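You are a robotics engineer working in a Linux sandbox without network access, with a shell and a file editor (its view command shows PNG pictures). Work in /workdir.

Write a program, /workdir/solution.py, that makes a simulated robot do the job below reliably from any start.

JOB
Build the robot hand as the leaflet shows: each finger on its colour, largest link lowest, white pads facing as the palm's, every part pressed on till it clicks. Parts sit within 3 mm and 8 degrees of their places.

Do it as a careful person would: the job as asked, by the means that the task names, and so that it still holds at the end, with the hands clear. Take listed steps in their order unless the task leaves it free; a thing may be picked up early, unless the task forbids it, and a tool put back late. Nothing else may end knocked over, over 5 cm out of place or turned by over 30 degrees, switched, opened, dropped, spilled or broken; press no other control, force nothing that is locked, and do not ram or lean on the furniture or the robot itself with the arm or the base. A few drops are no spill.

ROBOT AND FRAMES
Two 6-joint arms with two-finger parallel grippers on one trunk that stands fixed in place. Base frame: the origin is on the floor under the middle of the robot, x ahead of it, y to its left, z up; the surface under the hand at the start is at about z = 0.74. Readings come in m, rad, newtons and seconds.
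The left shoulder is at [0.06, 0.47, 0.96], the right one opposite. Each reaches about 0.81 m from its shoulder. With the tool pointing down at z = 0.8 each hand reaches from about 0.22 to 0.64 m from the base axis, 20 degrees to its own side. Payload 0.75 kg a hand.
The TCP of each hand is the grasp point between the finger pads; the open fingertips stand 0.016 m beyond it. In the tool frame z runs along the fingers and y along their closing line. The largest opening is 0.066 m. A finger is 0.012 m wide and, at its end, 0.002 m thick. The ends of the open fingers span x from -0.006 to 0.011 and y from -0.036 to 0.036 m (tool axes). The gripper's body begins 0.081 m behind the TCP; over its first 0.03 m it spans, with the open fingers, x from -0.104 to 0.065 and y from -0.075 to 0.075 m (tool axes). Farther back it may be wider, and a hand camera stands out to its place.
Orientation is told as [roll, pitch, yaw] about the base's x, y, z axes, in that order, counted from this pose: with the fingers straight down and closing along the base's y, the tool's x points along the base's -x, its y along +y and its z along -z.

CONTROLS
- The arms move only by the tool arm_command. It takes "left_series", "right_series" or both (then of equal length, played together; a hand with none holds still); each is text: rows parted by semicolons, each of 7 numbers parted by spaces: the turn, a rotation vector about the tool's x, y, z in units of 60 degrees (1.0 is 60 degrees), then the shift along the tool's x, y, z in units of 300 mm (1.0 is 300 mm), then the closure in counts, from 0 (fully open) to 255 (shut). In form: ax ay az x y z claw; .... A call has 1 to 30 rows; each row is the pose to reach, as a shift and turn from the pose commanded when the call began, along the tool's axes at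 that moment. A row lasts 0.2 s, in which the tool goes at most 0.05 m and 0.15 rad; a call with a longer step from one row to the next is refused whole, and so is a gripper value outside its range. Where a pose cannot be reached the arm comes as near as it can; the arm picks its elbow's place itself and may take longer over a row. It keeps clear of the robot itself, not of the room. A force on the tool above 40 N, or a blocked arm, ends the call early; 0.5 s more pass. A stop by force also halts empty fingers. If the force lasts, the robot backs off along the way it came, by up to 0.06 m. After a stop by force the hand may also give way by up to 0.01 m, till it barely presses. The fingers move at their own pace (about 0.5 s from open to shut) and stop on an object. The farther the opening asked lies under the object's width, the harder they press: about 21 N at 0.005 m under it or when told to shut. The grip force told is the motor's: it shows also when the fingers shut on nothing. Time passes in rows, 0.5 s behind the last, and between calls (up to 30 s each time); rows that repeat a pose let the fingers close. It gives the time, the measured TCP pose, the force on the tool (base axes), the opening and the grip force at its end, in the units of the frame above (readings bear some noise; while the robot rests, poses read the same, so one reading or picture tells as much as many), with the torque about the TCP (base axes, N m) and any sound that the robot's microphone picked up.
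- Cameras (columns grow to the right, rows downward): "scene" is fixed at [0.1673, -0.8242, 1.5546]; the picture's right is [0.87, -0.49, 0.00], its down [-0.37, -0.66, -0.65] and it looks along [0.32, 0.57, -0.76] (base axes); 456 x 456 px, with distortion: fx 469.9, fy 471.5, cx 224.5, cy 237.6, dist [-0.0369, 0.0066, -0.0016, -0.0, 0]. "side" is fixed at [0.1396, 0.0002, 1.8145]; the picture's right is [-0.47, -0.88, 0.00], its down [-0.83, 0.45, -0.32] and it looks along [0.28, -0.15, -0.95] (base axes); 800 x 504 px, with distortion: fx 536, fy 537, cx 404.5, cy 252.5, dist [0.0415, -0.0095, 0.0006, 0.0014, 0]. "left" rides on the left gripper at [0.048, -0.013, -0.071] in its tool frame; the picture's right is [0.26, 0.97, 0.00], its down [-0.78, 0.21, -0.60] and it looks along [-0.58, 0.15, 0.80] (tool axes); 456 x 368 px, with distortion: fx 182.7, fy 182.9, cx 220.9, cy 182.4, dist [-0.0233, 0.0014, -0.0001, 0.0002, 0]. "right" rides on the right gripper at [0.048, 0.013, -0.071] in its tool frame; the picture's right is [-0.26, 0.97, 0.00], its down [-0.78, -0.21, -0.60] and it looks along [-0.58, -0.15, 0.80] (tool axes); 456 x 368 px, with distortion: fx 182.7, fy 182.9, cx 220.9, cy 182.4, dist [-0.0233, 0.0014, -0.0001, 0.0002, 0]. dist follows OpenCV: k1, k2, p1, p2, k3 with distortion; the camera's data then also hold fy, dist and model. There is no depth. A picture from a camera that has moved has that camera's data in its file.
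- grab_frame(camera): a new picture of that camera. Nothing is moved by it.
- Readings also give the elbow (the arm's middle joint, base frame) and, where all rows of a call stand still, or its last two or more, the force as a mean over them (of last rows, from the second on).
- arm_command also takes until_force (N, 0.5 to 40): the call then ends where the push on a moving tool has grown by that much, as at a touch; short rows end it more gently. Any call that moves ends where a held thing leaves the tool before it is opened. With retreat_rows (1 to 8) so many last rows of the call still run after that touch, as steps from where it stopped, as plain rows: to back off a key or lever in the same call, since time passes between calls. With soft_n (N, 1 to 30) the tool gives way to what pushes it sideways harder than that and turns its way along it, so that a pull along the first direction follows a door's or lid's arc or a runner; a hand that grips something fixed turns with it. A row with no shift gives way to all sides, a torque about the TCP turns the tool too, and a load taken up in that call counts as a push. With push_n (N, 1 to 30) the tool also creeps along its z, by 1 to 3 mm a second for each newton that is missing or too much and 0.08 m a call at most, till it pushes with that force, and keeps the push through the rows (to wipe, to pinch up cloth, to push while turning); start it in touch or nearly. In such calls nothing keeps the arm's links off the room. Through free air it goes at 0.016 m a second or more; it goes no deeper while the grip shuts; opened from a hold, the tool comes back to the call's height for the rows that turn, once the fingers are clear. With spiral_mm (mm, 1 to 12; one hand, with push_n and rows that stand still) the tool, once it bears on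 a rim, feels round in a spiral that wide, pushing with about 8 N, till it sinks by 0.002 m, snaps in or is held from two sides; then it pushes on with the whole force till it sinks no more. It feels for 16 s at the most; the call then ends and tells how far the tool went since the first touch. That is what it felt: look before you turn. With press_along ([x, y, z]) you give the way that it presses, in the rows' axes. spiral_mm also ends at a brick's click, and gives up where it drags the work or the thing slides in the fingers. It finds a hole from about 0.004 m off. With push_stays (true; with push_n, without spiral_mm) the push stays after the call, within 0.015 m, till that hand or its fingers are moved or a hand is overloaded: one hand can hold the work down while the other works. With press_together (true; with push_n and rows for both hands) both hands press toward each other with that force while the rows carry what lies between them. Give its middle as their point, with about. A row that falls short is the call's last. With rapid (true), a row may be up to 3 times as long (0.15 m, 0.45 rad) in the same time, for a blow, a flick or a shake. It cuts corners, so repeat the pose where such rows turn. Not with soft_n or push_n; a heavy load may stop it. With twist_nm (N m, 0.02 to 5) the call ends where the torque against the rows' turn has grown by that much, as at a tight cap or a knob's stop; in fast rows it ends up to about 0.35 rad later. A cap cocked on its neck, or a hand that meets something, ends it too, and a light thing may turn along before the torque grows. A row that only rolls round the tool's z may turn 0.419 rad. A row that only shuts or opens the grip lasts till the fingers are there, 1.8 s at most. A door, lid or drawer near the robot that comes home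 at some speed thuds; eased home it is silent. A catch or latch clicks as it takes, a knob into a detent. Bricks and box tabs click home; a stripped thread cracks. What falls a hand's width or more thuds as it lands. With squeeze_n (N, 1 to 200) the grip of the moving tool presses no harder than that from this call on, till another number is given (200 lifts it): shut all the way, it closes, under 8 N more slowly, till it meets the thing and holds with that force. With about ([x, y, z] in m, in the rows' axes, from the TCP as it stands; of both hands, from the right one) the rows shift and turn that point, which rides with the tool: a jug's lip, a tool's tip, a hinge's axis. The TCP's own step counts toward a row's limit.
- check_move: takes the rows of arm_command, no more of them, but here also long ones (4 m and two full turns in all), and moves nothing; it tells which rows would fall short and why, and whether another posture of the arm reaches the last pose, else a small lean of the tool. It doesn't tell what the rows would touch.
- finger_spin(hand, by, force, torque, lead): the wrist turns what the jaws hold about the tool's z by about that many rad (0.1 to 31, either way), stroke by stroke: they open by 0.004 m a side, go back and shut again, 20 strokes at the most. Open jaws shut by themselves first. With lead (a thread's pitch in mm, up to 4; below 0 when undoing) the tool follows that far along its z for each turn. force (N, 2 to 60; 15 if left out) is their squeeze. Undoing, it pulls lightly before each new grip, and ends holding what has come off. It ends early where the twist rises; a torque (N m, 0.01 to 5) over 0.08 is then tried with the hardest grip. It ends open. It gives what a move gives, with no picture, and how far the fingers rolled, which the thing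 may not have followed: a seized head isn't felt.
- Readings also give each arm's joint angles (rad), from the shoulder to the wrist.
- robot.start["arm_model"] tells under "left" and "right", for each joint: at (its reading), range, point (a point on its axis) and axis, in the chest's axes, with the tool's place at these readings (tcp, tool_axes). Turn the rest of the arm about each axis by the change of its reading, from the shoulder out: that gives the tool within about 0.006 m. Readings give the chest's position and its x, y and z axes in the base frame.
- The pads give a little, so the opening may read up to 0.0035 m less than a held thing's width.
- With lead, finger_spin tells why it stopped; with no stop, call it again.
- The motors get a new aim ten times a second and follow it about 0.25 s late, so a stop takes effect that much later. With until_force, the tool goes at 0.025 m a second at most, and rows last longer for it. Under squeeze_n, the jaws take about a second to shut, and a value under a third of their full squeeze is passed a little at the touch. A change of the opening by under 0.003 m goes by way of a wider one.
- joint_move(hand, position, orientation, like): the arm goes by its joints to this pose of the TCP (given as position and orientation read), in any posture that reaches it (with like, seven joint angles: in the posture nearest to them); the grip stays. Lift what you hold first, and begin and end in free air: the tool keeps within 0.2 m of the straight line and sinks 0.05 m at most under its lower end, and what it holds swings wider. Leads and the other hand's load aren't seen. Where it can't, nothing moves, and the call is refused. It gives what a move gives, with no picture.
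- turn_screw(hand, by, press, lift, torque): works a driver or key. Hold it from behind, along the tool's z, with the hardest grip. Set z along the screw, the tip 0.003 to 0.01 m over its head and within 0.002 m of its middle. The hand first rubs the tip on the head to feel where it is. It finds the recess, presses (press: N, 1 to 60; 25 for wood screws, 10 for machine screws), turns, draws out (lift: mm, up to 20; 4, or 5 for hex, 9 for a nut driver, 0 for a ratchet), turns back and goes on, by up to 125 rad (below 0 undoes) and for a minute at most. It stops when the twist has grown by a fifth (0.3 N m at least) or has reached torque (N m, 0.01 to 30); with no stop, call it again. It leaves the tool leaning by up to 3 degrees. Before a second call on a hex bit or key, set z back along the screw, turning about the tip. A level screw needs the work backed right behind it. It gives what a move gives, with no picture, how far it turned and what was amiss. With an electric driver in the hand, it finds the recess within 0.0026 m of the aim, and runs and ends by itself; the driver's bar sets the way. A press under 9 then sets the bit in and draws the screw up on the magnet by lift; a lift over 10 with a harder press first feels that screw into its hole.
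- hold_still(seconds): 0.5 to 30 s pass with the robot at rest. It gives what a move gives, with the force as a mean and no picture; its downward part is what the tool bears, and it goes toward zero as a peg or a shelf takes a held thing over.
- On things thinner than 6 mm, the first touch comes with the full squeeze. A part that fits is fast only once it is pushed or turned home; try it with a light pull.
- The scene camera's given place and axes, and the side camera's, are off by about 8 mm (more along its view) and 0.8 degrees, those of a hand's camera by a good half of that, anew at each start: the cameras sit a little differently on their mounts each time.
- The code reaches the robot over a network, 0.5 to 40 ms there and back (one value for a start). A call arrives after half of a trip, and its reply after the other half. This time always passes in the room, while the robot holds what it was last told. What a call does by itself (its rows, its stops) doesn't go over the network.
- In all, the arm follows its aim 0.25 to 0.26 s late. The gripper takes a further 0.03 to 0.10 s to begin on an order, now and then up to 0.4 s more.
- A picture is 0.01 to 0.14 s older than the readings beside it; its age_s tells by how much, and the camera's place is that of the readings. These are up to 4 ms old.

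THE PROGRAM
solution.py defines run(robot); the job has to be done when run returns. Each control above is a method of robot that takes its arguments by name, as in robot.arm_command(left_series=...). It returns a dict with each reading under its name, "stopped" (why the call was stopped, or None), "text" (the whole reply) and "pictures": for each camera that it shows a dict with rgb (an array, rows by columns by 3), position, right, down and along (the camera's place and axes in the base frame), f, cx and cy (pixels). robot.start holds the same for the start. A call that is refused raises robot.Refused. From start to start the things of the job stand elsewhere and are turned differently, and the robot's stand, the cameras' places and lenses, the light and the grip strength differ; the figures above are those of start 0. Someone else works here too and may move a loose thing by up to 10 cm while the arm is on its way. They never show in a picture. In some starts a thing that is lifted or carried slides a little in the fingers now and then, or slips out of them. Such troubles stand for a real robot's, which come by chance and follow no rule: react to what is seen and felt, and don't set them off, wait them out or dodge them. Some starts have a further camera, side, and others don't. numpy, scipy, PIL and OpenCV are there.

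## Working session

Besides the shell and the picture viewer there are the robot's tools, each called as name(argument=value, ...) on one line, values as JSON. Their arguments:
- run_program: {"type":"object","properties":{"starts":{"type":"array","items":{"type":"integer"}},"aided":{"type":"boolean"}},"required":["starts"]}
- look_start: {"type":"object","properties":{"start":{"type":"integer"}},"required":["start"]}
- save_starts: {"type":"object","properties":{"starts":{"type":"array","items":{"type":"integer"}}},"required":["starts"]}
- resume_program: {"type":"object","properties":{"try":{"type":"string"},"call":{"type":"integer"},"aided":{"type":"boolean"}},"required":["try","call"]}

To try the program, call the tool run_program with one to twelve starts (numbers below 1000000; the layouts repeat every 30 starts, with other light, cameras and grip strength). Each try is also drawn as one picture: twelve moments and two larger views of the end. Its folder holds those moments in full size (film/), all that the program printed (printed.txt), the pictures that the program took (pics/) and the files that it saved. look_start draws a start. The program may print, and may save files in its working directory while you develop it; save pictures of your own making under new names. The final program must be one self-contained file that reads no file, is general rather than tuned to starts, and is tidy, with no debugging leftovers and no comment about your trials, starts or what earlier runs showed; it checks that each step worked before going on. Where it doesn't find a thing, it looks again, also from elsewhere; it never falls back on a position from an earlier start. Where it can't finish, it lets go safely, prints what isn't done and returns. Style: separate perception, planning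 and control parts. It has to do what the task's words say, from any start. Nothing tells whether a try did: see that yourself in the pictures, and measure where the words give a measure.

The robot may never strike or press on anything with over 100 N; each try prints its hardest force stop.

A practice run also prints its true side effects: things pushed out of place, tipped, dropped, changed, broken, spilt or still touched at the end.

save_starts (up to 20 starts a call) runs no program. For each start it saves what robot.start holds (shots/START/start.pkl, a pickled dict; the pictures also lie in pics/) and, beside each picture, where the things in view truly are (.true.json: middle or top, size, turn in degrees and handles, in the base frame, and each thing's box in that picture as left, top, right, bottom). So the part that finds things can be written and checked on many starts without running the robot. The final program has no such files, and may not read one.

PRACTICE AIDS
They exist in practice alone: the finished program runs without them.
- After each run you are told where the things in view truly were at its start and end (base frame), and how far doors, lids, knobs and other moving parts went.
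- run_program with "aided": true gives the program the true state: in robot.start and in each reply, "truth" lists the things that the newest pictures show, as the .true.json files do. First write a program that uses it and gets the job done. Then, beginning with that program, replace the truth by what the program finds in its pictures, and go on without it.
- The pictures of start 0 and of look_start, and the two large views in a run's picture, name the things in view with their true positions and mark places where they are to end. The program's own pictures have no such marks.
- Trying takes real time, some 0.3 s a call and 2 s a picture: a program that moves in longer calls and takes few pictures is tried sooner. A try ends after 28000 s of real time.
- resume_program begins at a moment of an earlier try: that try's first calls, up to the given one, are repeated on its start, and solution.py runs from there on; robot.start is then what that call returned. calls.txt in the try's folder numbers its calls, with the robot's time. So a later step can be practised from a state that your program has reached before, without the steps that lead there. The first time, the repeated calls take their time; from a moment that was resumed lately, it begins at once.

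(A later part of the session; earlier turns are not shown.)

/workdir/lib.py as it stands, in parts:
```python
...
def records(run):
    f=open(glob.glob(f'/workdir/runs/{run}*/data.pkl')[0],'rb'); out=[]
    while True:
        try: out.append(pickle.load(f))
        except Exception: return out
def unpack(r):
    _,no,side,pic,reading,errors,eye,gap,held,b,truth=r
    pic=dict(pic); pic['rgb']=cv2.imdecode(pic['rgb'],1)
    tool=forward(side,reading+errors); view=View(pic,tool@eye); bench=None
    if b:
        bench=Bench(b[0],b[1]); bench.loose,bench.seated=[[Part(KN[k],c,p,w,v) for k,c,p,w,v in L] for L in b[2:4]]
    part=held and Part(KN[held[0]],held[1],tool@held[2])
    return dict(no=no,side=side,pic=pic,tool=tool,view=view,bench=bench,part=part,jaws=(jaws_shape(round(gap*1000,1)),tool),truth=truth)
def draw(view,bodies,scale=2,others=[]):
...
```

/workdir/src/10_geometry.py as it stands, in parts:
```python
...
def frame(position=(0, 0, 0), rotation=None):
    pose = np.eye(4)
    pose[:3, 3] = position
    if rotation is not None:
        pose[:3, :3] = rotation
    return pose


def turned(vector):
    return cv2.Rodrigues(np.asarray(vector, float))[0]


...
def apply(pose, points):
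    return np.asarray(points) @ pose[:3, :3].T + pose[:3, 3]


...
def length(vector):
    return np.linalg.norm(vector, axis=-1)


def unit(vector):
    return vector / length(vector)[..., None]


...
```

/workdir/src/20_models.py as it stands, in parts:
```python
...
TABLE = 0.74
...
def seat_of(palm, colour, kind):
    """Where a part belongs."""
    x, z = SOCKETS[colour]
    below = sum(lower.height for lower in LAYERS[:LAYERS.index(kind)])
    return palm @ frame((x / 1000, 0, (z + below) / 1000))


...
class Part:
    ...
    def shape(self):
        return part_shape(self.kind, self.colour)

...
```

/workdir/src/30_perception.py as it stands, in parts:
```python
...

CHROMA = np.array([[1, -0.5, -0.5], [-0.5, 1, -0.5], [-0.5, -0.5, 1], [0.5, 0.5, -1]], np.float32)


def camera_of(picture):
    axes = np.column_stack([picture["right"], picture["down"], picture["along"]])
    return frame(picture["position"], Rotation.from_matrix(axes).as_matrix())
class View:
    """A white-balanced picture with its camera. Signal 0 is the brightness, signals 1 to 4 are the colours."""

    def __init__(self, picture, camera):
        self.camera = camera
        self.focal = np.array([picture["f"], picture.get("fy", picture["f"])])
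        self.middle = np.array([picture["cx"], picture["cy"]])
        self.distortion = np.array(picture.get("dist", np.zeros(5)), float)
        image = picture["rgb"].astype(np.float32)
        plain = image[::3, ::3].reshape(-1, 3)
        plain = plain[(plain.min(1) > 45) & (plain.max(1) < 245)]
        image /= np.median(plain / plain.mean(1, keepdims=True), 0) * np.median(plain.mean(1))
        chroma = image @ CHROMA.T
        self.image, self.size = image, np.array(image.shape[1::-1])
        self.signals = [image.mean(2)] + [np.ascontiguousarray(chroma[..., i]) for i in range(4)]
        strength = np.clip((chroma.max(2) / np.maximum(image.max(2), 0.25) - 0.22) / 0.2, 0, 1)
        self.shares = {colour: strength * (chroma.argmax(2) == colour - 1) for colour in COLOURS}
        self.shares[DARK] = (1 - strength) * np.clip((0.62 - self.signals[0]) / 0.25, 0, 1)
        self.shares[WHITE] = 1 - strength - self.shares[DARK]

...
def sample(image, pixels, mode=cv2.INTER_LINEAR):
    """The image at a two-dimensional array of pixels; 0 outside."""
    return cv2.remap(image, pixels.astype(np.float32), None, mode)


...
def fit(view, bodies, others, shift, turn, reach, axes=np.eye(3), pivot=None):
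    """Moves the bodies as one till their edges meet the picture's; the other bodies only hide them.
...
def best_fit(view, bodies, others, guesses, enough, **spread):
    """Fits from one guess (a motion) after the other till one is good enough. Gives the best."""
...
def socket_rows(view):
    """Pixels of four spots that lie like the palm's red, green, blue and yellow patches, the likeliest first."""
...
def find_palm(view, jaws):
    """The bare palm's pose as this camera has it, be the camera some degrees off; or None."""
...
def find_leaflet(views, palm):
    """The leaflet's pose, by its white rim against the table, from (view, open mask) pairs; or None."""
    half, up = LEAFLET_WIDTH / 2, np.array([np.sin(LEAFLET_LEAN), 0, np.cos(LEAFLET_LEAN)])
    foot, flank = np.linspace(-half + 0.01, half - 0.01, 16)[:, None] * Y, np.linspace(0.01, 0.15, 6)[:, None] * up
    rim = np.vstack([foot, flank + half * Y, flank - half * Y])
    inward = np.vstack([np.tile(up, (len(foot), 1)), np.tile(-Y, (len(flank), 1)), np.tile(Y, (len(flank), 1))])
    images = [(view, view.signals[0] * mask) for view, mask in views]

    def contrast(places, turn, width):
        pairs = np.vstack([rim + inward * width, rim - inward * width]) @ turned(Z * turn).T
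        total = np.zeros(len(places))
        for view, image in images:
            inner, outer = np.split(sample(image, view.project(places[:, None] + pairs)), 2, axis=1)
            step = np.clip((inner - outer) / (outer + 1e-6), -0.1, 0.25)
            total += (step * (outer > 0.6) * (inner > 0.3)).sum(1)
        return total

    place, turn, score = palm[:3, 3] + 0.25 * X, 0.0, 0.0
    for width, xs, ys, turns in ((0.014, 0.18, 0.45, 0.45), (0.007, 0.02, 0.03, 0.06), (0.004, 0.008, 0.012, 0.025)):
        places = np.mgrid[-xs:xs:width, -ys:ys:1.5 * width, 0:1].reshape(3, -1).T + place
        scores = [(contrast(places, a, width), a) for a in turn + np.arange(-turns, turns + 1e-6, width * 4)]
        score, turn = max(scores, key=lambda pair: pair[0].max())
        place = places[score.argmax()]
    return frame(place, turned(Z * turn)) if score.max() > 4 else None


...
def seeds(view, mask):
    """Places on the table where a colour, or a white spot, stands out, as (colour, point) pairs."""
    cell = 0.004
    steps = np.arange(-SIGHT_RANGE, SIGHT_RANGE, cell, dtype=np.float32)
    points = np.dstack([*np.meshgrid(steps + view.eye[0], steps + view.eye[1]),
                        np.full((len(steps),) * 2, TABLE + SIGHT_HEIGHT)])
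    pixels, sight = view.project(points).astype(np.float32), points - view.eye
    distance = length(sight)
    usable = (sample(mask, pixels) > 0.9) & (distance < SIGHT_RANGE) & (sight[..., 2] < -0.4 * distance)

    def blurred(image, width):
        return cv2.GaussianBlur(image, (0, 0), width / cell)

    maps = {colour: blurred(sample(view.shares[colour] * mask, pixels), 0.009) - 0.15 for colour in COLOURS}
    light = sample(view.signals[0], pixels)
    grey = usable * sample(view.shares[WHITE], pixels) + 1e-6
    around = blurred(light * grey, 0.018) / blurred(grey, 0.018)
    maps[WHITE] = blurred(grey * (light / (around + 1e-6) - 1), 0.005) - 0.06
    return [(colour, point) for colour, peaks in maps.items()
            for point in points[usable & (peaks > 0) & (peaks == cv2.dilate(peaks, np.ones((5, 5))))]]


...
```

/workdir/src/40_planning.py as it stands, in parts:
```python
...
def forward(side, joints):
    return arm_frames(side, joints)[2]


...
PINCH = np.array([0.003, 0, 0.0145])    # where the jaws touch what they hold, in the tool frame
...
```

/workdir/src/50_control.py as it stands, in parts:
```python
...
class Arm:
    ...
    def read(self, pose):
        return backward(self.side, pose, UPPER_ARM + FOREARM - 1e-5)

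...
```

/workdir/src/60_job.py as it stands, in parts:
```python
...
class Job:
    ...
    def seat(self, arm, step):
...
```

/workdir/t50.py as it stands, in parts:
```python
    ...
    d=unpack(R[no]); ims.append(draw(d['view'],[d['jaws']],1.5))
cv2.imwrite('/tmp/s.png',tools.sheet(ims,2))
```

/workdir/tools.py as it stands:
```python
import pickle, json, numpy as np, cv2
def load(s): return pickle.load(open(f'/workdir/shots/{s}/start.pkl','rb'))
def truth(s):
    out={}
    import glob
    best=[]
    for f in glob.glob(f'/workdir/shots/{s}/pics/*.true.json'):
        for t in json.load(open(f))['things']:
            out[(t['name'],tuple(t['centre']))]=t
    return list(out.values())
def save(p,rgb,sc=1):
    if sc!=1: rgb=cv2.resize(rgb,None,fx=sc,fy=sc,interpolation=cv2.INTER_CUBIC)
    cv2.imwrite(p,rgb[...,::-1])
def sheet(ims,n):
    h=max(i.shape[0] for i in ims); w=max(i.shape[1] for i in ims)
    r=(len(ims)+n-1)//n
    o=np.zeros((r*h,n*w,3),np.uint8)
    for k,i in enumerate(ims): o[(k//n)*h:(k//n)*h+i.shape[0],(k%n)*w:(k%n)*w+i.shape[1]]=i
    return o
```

```bash
cd /workdir && python - <<'EOF'
import re,glob,numpy as np
for f in sorted(glob.glob('runs/016*/log.txt')+glob.glob('runs/01[01]*/log.txt')):
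    L=open(f).read().split('\n'); first=False; out=[]
    for i,l in enumerate(L):
        if ' STEP ' in l: first=True; name=' '.join(l.split()[5:8])
        if 'in hand' in l and first:
            first=False; v=[float(x) for x in re.findall(r'-?\d+\.\d*',l.split('in hand')[1])]
            if np.linalg.norm(v[:3])>3 or np.linalg.norm(v[3:])>3: out.append((l.split()[3],name,v,re.findall(r'float64\(([\d.]+)',L[i-1])))
    print(f,len(out)); [print('   ',o) for o in out[:8]]
EOF
grep -n "STEP\|MISHAP\|reply\|press\|on peg\|in hand\|support\|assembly" runs/016_start0/log.txt | awk '/yellow short/{c++} c>=1' | head -60 | cut -c1-150
```

```text
runs/010_start0/log.txt 0
runs/011_start0/log.txt 2
    ('p65', 'yellow short link', [-1.5, -0.5, 3.5, 0.6, -0.0, -0.3], ['0.82'])
    ('p75', 'red short link', [-1.7, -0.3, 3.1, -0.1, 0.5, -0.1], ['0.85'])
runs/016_start0/log.txt 14
    ('p45', 'yellow short link', [-2.1, -0.4, 3.8, 0.2, -0.5, 0.4], ['0.78'])
    ('p63', 'yellow short link', [-1.0, -0.5, 3.4, 0.6, 0.0, -0.3], ['0.56'])
    ('p69', 'yellow short link', [-3.1, 0.7, 0.6, -0.7, -1.5, 0.1], ['0.71'])
    ('p87', 'yellow short link', [-3.8, -0.2, 3.3, -0.0, -0.5, 0.1], ['0.53'])
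    ('p93', 'yellow short link', [-1.2, -0.5, 4.4, 0.7, 1.0, 0.6], ['0.82'])
    ('p99', 'yellow short link', [-1.0, -0.6, 2.9, 0.6, -0.1, -0.0], ['0.6'])
    ('p117', 'yellow short link', [-2.5, -0.6, 5.5, 0.4, -1.0, -0.1], ['0.68'])
    ('p141', 'yellow short link', [-2.6, -0.7, 5.0, 0.9, -0.2, -0.1], ['0.6'])
runs/016_start1/log.txt 0
runs/016_start2/log.txt 6
    ('p33', 'green knuckle left', [1.7, -0.1, -5.7, 0.5, 1.0, -0.0], ['0.9'])
    ('p39', 'green knuckle left', [4.1, 0.0, -2.8, 0.3, -0.2, -0.2], ['0.96'])
    ('p61', 'red short link', [2.7, 0.2, -4.9, 0.5, 0.2, 0.1], ['0.83'])
    ('p67', 'red short link', [2.9, 0.3, -1.7, -0.0, -0.1, 0.2], ['0.9'])
    ('p73', 'red short link', [1.3, 0.4, -5.6, 0.1, 0.7, 0.3], ['0.74'])
    ('p79', 'red short link', [3.1, 0.3, -1.9, -0.2, 0.1, 0.4], ['0.86'])
runs/016_start3/log.txt 1
    ('p59', 'fingertip left final', [-2.5, 0.2, -3.3, -0.2, -0.3, 0.1], ['0.83'])
124: 471 426.8 c236 p44 STEP yellow short link right final cost -0.5 face 0 tilt -0 h 14 [256.6 -78.5 756.9] upright [  0.  -34.8 -12.  -55. ]
127: 484 441.6 c243 p45 in hand [-2.1 -0.4  3.8] [ 0.2 -0.5  0.4]
128: 484 441.6 c243 p45 assembly 0.75 [-1.7 -0.1  1.7] [ 0.1 -0.2 -0.2]
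129: 485 441.6 c243 p45 support 0.72 [ 0.8  0.3 -0.2] [-0.3 -0.  -0. ]
131: 489 445.6 c246 p45    on peg [0.8 0.2 5.1] [ 0.6  0.1 -0.3] F [ 0.8  0.2 11. ]
132: 490 446.7 c247 p45    press 7 False [3.8 0.9 5.4] [ 0.7 -0.8 -0.3] F [0.1 1.  9.9]
133: 491 447.9 c248 p45    press 11 False [4.6 1.7 5. ] [ 1.  -1.  -0.4] F [-0.9 -1.5 14.9]
134: 493 449.0 c249 p45    press 15 False [4.7 1.7 4.9] [ 1.1 -1.2 -0.3] F [-3.  -0.3 16. ]
135: 495 450.3 c250 p45    press 19 False [3.3 2.5 4.3] [ 1.1 -1.3 -0.1] F [-0.7 -0.5 23.9]
136: 496 451.4 c251 p45    press 23 False [1.4 4.2 2.1] [ 1.3 -1.3  0.4] F [-0.6 -0.1 19.6]
137: 498 453.0 c252 p45    press 27 False [-1.7  5.5 -5.9] [ 1.1 -0.8  0.5] F [ 3.   3.6 21.1]
139: 503 455.5 c255 p46 in hand [ 1.2 -0.5  0.3] [ 0.3  0.1 -0.3]
140: 503 455.5 c255 p46 assembly 0.86 [-2.5 -0.6 -0.7] [ 0.1 -0.5 -0.4]
141: 503 455.5 c255 p46 support 0.71 [-0.1 -1.  -0.3] [ 0.2  0.1 -0. ]
143: 508 460.3 c258 p46    on peg [1.9 1.2 7.6] [ 0.3 -0.3 -0.1] F [1.  1.9 7.5]
144: 509 461.4 c259 p46    press 7 False [2.8 4.2 7. ] [ 0.8 -0.7 -0.2] F [ 0.7 -0.6 12.8]
145: 511 462.5 c260 p46    press 11 False [3.8 6.9 5.1] [ 1.4 -1.1 -0. ] F [0.7 1.2 6.5]
146: 513 464.0 c261 p46    press 15 False [2.9 8.9 2.7] [ 1.5 -1.4 -0. ] F [ 2.8  2.6 16.7]
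147: 514 465.2 c262 p46    press 19 False [ 0.3 12.6 -4.1] [ 1.1 -1.   0.7] F [ 0.2  0.4 13.5]
148: 517 466.7 c263 p46    press 23 False [ 0.4 13.3 -5.3] [ 1.4 -1.1  0.8] F [ 2.3  2.3 21.5]
149: 518 467.8 c264 p46    press 27 False [ 0.4 14.6 -6.1] [ 1.6 -1.2  0.7] F [ 2.2  1.  23.4]
151: 523 470.5 c267 p47 in hand [-0.2  0.2  0.6] [-0.  -0.2  0.2]
152: 523 470.5 c267 p47 assembly 0.89 [-2.2 -0.5 -0.9] [ 0.2 -0.4 -0.3]
154: 528 474.7 c270 p47    on peg [ 1.4 -0.3  6.2] [ 0.1 -0.  -0.3] F [-0.5  0.2  7.1]
155: 529 475.9 c271 p47    press 7 False [2.9 0.7 5.8] [ 0.4 -0.3 -0.4] F [-0.6 -0.2 12.9]
156: 531 477.0 c272 p47    press 11 False [3.4 1.1 5.8] [ 0.4 -0.5 -0.3] F [-0.8 -1.2 13.1]
157: 532 478.3 c273 p47    press 15 False [4.1 1.4 5.4] [ 0.6 -0.8 -0.2] F [ 1.  -0.3 20.9]
158: 534 479.4 c274 p47    press 19 False [5.6 1.6 5.4] [ 0.8 -1.1 -0.3] F [-1.7 -0.3 21.1]
159: 535 480.8 c275 p47    press 23 False [6.6 2.  4.8] [ 1.1 -1.6 -0.3] F [ 0.7  0.6 24.7]
160: 537 481.9 c276 p47    press 27 False [ 4.7 -0.4 -5.8] [ 0.7 -0.9 -0.5] F [ 1.  -0.8 17.6]
162: 541 484.4 c279 p48 in hand [ 5.3 -0.1  0.4] [0.2 0.1 0.1]
163: 541 484.4 c279 p48 assembly 0.83 [-2.5 -0.3 -1.3] [ 0.1 -0.7 -0.1]
164: 541 484.4 c279 p48 support 0.68 [ 0.7  0.1 -0.2] [-0.   0.  -0.1]
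166: 546 489.2 c282 p48    on peg [-0.9 -1.   3.4] [-0.1  0.   0. ] F [0.1 0.3 0.5]
167: 547 490.5 c283 p48    press 7 False [-3.  -2.1 -4.2] [-0.5  0.8 -0. ] F [-0.5  0.2  4. ]
168: 549 491.8 c284 p48    press 11 False [-2.7 -1.6 -4.7] [-0.4  0.7  0. ] F [ 2.4 -0.3 14.3]
169: 551 493.2 c285 p48    press 15 False [-2.8 -2.1 -5.1] [-0.4  0.7  0.2] F [-0.6  1.  14.4]
170: 553 494.5 c286 p48    press 19 False [-2.7 -2.1 -5.7] [-0.4  0.5  0.1] F [ 2.1  1.  16.6]
171: 554 495.6 c287 p48    press 23 False [-3.3 -2.9 -9. ] [-0.6  0.6 -0. ] F [ 2.7  0.5 18.6]
172: 556 496.9 c288 p48    press 27 False [ -4.4  -5.9 -16.6] [-1.2  1.3 -0.2] F [ 4.5  1.6 20.7]
173: 558 498.7 c289 p48 MISHAP the part does not click on
175: 568 507.5 c293 p49 in hand [ 3.7 -0.  -0.9] [ 0.   0.1 -0. ]
177: 581 521.6 c300 p50 STEP yellow short link right final cost -0.4 face -180 tilt -0 h 14 [251.5 -85.6 756.8] upright [  0.  -66.8 -14.5 -63. ]
180: 597 536.4 c307 p51 in hand [-1.8  0.2  2.1] [-0.3  0.4  0.7]
181: 598 536.4 c307 p51 assembly 0.90 [-0.8  0.1  0.2] [-0.4 -0.7  0.1]
182: 598 536.4 c307 p51 support 0.86 [ 0.1 -0.1 -0.1] [0.1 0.3 0.2]
184: 602 540.8 c310 p51    on peg [0.5 0.5 7.6] [ 0.1 -0.2  0.1] F [-0.6 -0.3 14.1]
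185: 604 541.9 c311 p51    press 7 False [2.4 1.  7.8] [ 0.3 -0.6  0. ] F [-0.9 -1.4 10.1]
187: 608 544.2 c314 p52 in hand [ 0.1  0.1 -0.1] [0.  0.1 0.1]
188: 608 544.2 c314 p52 assembly 0.78 [-0.1  0.3 -0.2] [-0.4 -0.3  0.5]
189: 609 544.2 c314 p52 support 0.90 [ 0.4  0.1 -0.1] [0.  0.5 0.1]
191: 613 548.2 c317 p52    on peg [0.6 0.2 8.3] [-0.  -0.3  0. ] F [-0.4 -0.1 13. ]
192: 615 549.4 c318 p52    press 7 False [2.5 0.9 8.5] [ 0.3 -0.8  0. ] F [-2.4 -1.7 10.6]
194: 618 551.6 c321 p53 in hand [-0.1 -0.1  0.2] [ 0.1 -0.  -0. ]
195: 619 551.6 c321 p53 assembly 0.72 [-0.9  0.2  0.2] [-0.5 -0.9  0.1]
197: 623 555.6 c324 p53    on peg [1.2 0.  7.8] [-0.  -0.3 -0.2] F [-0.5 -0.2 13.7]
198: 624 556.7 c325 p53    press 7 False [3.5 1.2 8. ] [ 0.3 -0.8 -0.2] F [-0.6 -1.1 11.2]
200: 628 559.0 c328 p54 in hand [ 0.1  0.1 -0.2] [-0.2 -0.1  0.2]
201: 629 559.0 c328 p54 assembly 0.68 [-1.5 -0.   0.2] [-0.5 -0.6 -0.1]
202: 629 559.0 c328 p54 support 0.81 [3.5 0.3 0.1] [-0.   0.6  0.3]
```

```bash
cd /workdir && cat t41.py | head -30 && python - <<'EOF'
p='src/30_perception.py'; s=open(p).read()
s=s.replace('''    """A white-balanced picture with its camera. Signal 0 is the brightness, signals 1 to 4 are the colours."""
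''','''    """A white-balanced picture with its camera.

    shares tells how much of each pixel is of each stuff. Edges are sought in the signals, which are about linear in
    the light: signal 0 is the brightness, signals 1 to 4 are the colours.
    """
''')
s=s.replace('''        self.image, self.size = image, np.array(image.shape[1::-1])
        self.signals = [image.mean(2)] + [np.ascontiguousarray(chroma[..., i]) for i in range(4)]
''','''        self.image, self.light, self.size = image, image.mean(2), np.array(image.shape[1::-1])
        self.signals = [image ** GAMMA @ weights for weights in (np.full(3, 1 / 3, np.float32), *CHROMA)]
''')
s=s.replace("(0.62 - self.signals[0])","(0.62 - self.light)").replace("view.signals[0] * mask","view.light * mask").replace("light = sample(view.signals[0], pixels)","light = sample(view.light, pixels)")
s=s.replace("np.float32)\n\n\ndef camera_of","np.float32)\nGAMMA = 1.5\n\n\ndef camera_of")
open(p,'w').write(s)
EOF
cat > t39.py <<'EOF'
import lib
from lib import *
import sys
np.set_printoptions(precision=1,suppress=True,linewidth=200)
SV=pickle.load(open('seatviews.pkl','rb'))
def trial(label,proc,show=None):
  res=collections.defaultdict(list)
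  for (run,r,colour,t) in SV:
    d=unpack(r)
    part,bench,view,tool=d['part'],d['bench'],d['view'],d['tool']; seat=seat_of(bench.palm,colour,part.kind)
    centre,est=proc(view,bench,part,tool,d['jaws'],seat)
    tp=frame((round((bench.palm[0,3]-0.025)/0.05)*0.05+0.025,round((bench.palm[1,3]+0.01)/0.05)*0.05-0.01,TABLE),turned(-Z*np.pi/2))
    true=np.array(t['centre'])-seat_of(tp,colour,part.kind)[:3,3]; e=centre-est-true
    ray=unit(seat[:3,3]+Z*0.018-view.eye); c=e-ray*e[2]/ray[2]; res[part.kind.name].append((e,e@ray,c))
    if show and (show in part.kind.name or length(e[:2])>0.002): print(run,r[1],r[2],str(part),1000*e,'ray %.1f'%(1000*e@ray),'z-corrected',1000*c[:2])
  f=lambda v,i,q:1000*np.percentile([length(x[i][:2]) for x in v],q)
  print(label,' | '.join('%s lat %.1f/%.1f zc %.1f/%.1f ray %.1f+-%.1f'%(k[:2],f(v,0,50),f(v,0,90),f(v,2,50),f(v,2,90),1000*np.median([x[1] for x in v]),1000*np.std([x[1] for x in v])) for k,v in res.items()),flush=True)
def make(shift=(0.003,0.0007,0.003),support=True,bias=0,blend=0,enough=0.9):
  def proc(view,bench,part,tool,jaws,seat):
    hand=[jaws,part.body]
    off,share=best_fit(view,bench.assembly,hand,[frame(0.007*w) for w in (0*Z,X,-X,Y,-Y)],enough,shift=0.005,turn=0.012,reach=9,pivot=seat[:3,3])
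    bodies=[(s,off@p) for s,p in bench.assembly]
    guesses = [frame(0.005 * way) for way in (0 * Z, -Z, tool[:3, 0], -tool[:3, 0])]
    m,sh=best_fit(view,[part.body],[jaws]+bodies,guesses,0.7,reach=6,axes=tool[:3,:3],shift=shift,turn=(0.02,0.04,0.02),pivot=apply(tool,PINCH))
    below = [i for i, p in enumerate(bench.seated, 1) if length((p.pose - seat)[:2, 3]) < 0.02]
    if below and support:
        lean,share=fit(view,[bodies.pop(below[-1])],[jaws,(part.shape,m@part.pose)]+bodies,shift=(0.003,0.003,0.001),turn=(0.025,0.025,0.015),reach=6,pivot=seat[:3,3])
        if share>0.5: off=lean@off
    c=apply(m,part.centre); ray=unit(c-view.eye); c=c-bias*ray; c=c-blend*ray*((c-part.centre)@ray)
    return c,apply(off,seat[:3,3])
  return proc
if __name__=='__main__':
  print(len(SV),collections.Counter(x[0] for x in SV))
  trial('base  ',make(),'none')
  trial('nosupp',make(support=False))
  trial('bias  ',make(bias=0.001))
  trial('blend ',make(bias=0.001,blend=0.4))
EOF
OMP_NUM_THREADS=1 python t39.py
```

```text
from t39 import *
base=[[s.copy() for s in d['view'].signals] for d in DD]
for g in (1.5,2.2):
    for d in DD:
        im=d['view'].image**g; ch=im@CHROMA.T
        d['view'].signals=[im.mean(2)]+[np.ascontiguousarray(ch[...,i]) for i in range(4)]
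    trial('gamma %.1f'%g,make())
67 Counter({'016_start1': 15, '016_start2': 15, '016_start3': 15, '011': 13, '016_start0': 9})
011 28 right blue knuckle [ 2.1  2.3 -0.8] ray 1.7 z-corrected [2. 2.]
011 55 right yellow long link [ 1.   1.8 -1.1] ray 1.7 z-corrected [0.9 1.4]
011 75 right red short link [-0.   2.4 -0.4] ray 1.2 z-corrected [-0.1  2.2]
016_start0 26 right yellow knuckle [ 1.8  1.2 -0.8] ray 1.6 z-corrected [1.2 1.3]
016_start1 39 right green long link [-0.2  2.  -1.2] ray 2.1 z-corrected [-0.3  1.3]
016_start2 45 right yellow long link [-0.2  2.  -0.7] ray 1.3 z-corrected [-0.2  1.8]
016_start2 73 left red short link [-5.2 -4.5 -5.4] ray 6.3 z-corrected [-6.1  0.8]
016_start3 47 right yellow short link [0.2 2.2 0.4] ray 0.9 z-corrected [0.2 2.5]
016_start3 57 right fingertip [ 1.2  2.5 -0.4] ray 1.9 z-corrected [1.1 2.3]
base   kn lat 1.2/1.9 zc 1.0/1.5 ray 1.1+-0.6 | lo lat 1.0/2.0 zc 1.0/1.7 ray 0.9+-1.0 | sh lat 1.3/2.2 zc 1.4/2.3 ray 1.3+-1.6 | fi lat 1.2/2.2 zc 1.1/2.0 ray 0.6+-1.3
nosupp kn lat 1.2/1.9 zc 1.0/1.5 ray 1.1+-0.6 | lo lat 1.2/1.8 zc 1.0/1.5 ray 1.0+-0.9 | sh lat 1.4/2.0 zc 1.4/2.1 ray 1.3+-1.7 | fi lat 1.1/1.6 zc 1.0/1.5 ray 1.0+-0.9
Still running in the background as job /tmp/bash_jobs.1000/f44ec2685248 (pid 4521).
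```

```bash
cd /workdir && kill -- -$(cat /tmp/bash_jobs.1000/f44ec2685248/pid); cat /tmp/bash_jobs.1000/f44ec2685248/stdout | tail -2; cat > t53.py <<'EOF'
# aim error at the click, in the frame of the sight ray
from lib import *
import sys,re
np.set_printoptions(precision=1,suppress=True,linewidth=200)
allr=collections.defaultdict(list)
for run in sys.argv[1:]:
  for d_ in sorted(glob.glob(f'runs/{run}*')):
    name=d_.split('/')[1]; R={r[1]:r for r in records(name) if r[0]=='pic'}
    for l in open(d_+'/log.txt'):
        if ' flatten ' in l:
            no=int(l.split()[3][1:]); v=np.array([float(x) for x in re.findall(r'-?\d+\.\d*',l.split('flatten')[1])][:3]); r=R[no]
            tool=forward(r[2],r[4]+r[5]); eye=(tool@r[6])[:3,3]; foot=(tool@r[8][2])[:3,3]; ray=unit(foot-eye); h=unit(ray*(1,1,0)); 
            allr[r[8][0],r[2]].append((v@h,v@np.cross(Z,h),v[2],v[0],v[1],np.degrees(np.arccos(-ray[2]))))
for k,v in sorted(allr.items()): v=np.array(v); print(k,len(v),'along,across,z,x,y,slope mean',v.mean(0),'sd',v.std(0))
EOF
OMP_NUM_THREADS=1 python t53.py 016 011
```

```text
bias   kn lat 0.9/1.5 zc 0.9/1.5 ray 0.1+-0.6 | lo lat 1.0/1.6 zc 1.0/1.7 ray -0.1+-1.0 | sh lat 1.4/2.0 zc 1.4/2.1 ray 0.3+-1.6 | fi lat 1.3/2.1 zc 1.1/1.7 ray -0.4+-1.3
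blend  kn lat 1.1/1.9 zc 1.0/1.7 ray 0.4+-0.7 | lo lat 1.0/1.7 zc 1.0/1.7 ray 0.1+-0.9 | sh lat 1.2/2.1 zc 1.5/2.2 ray 0.4+-1.6 | fi lat 1.3/1.7 zc 1.0/1.8 ray -0.0+-1.2
('fingertip', 'left') 2 along,across,z,x,y,slope mean [ 0.7 -0.6  0.9 -0.1 -1.  39.6] sd [ 0.   0.3  0.4  0.1  0.2 25.1]
('fingertip', 'right') 4 along,across,z,x,y,slope mean [ 0.7 -0.1 -1.4  0.4  0.3 34. ] sd [ 0.6  0.5  1.1  0.1  0.9 15. ]
('knuckle', 'left') 2 along,across,z,x,y,slope mean [-0.2  0.2  2.1  0.3 -0.6 10.8] sd [1.5 0.7 3.  1.5 0.1 2.5]
('knuckle', 'right') 14 along,across,z,x,y,slope mean [ 0.7  0.2 -1.5 -0.1  0.3 23.4] sd [ 0.6  0.5  0.8  0.7  0.7 13.6]
('long link', 'right') 16 along,across,z,x,y,slope mean [ 0.7  0.2 -1.5  0.1  0.2 24.8] sd [ 0.9  0.8  0.8  0.7  1.2 13.1]
('short link', 'left') 2 along,across,z,x,y,slope mean [-0.1 -0.4 -0.4 -0.8  0.7 12.5] sd [0.4 1.1 0.9 0.7 0.2 1.4]
('short link', 'right') 8 along,across,z,x,y,slope mean [ 1.   0.3 -1.  -0.3  1.  25.7] sd [ 0.9  0.6  1.1  0.3  1.1 19.4]bash: kill: (-4521) - No such process
```

```bash
cd /workdir && cat > t54.py <<'EOF'
from lib import *
import tools,sys
ims=[]
for run in sys.argv[1:]:
  R=[r for r in records(run) if r[0]=='pic']; eyes={r[2]:r[6] for r in R}
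  for r in R:
    if r[9]: break
    d=unpack(r); view=View(d['pic'],d['tool']@eyes[r[2]])
    if find_palm(view,d['jaws']) is None:
        im=draw(view,[],1); cv2.putText(im,'%s %d %s rows %d'%(run,r[1],r[2],len(socket_rows(view))),(5,20),0,0.6,(0,255,255),2); ims.append(im)
print(len(ims)); cv2.imwrite('/tmp/s.png',tools.sheet(ims[:12],4))
EOF
OMP_NUM_THREADS=1 python t54.py 016_start3 016_start2
```

```text
10
```

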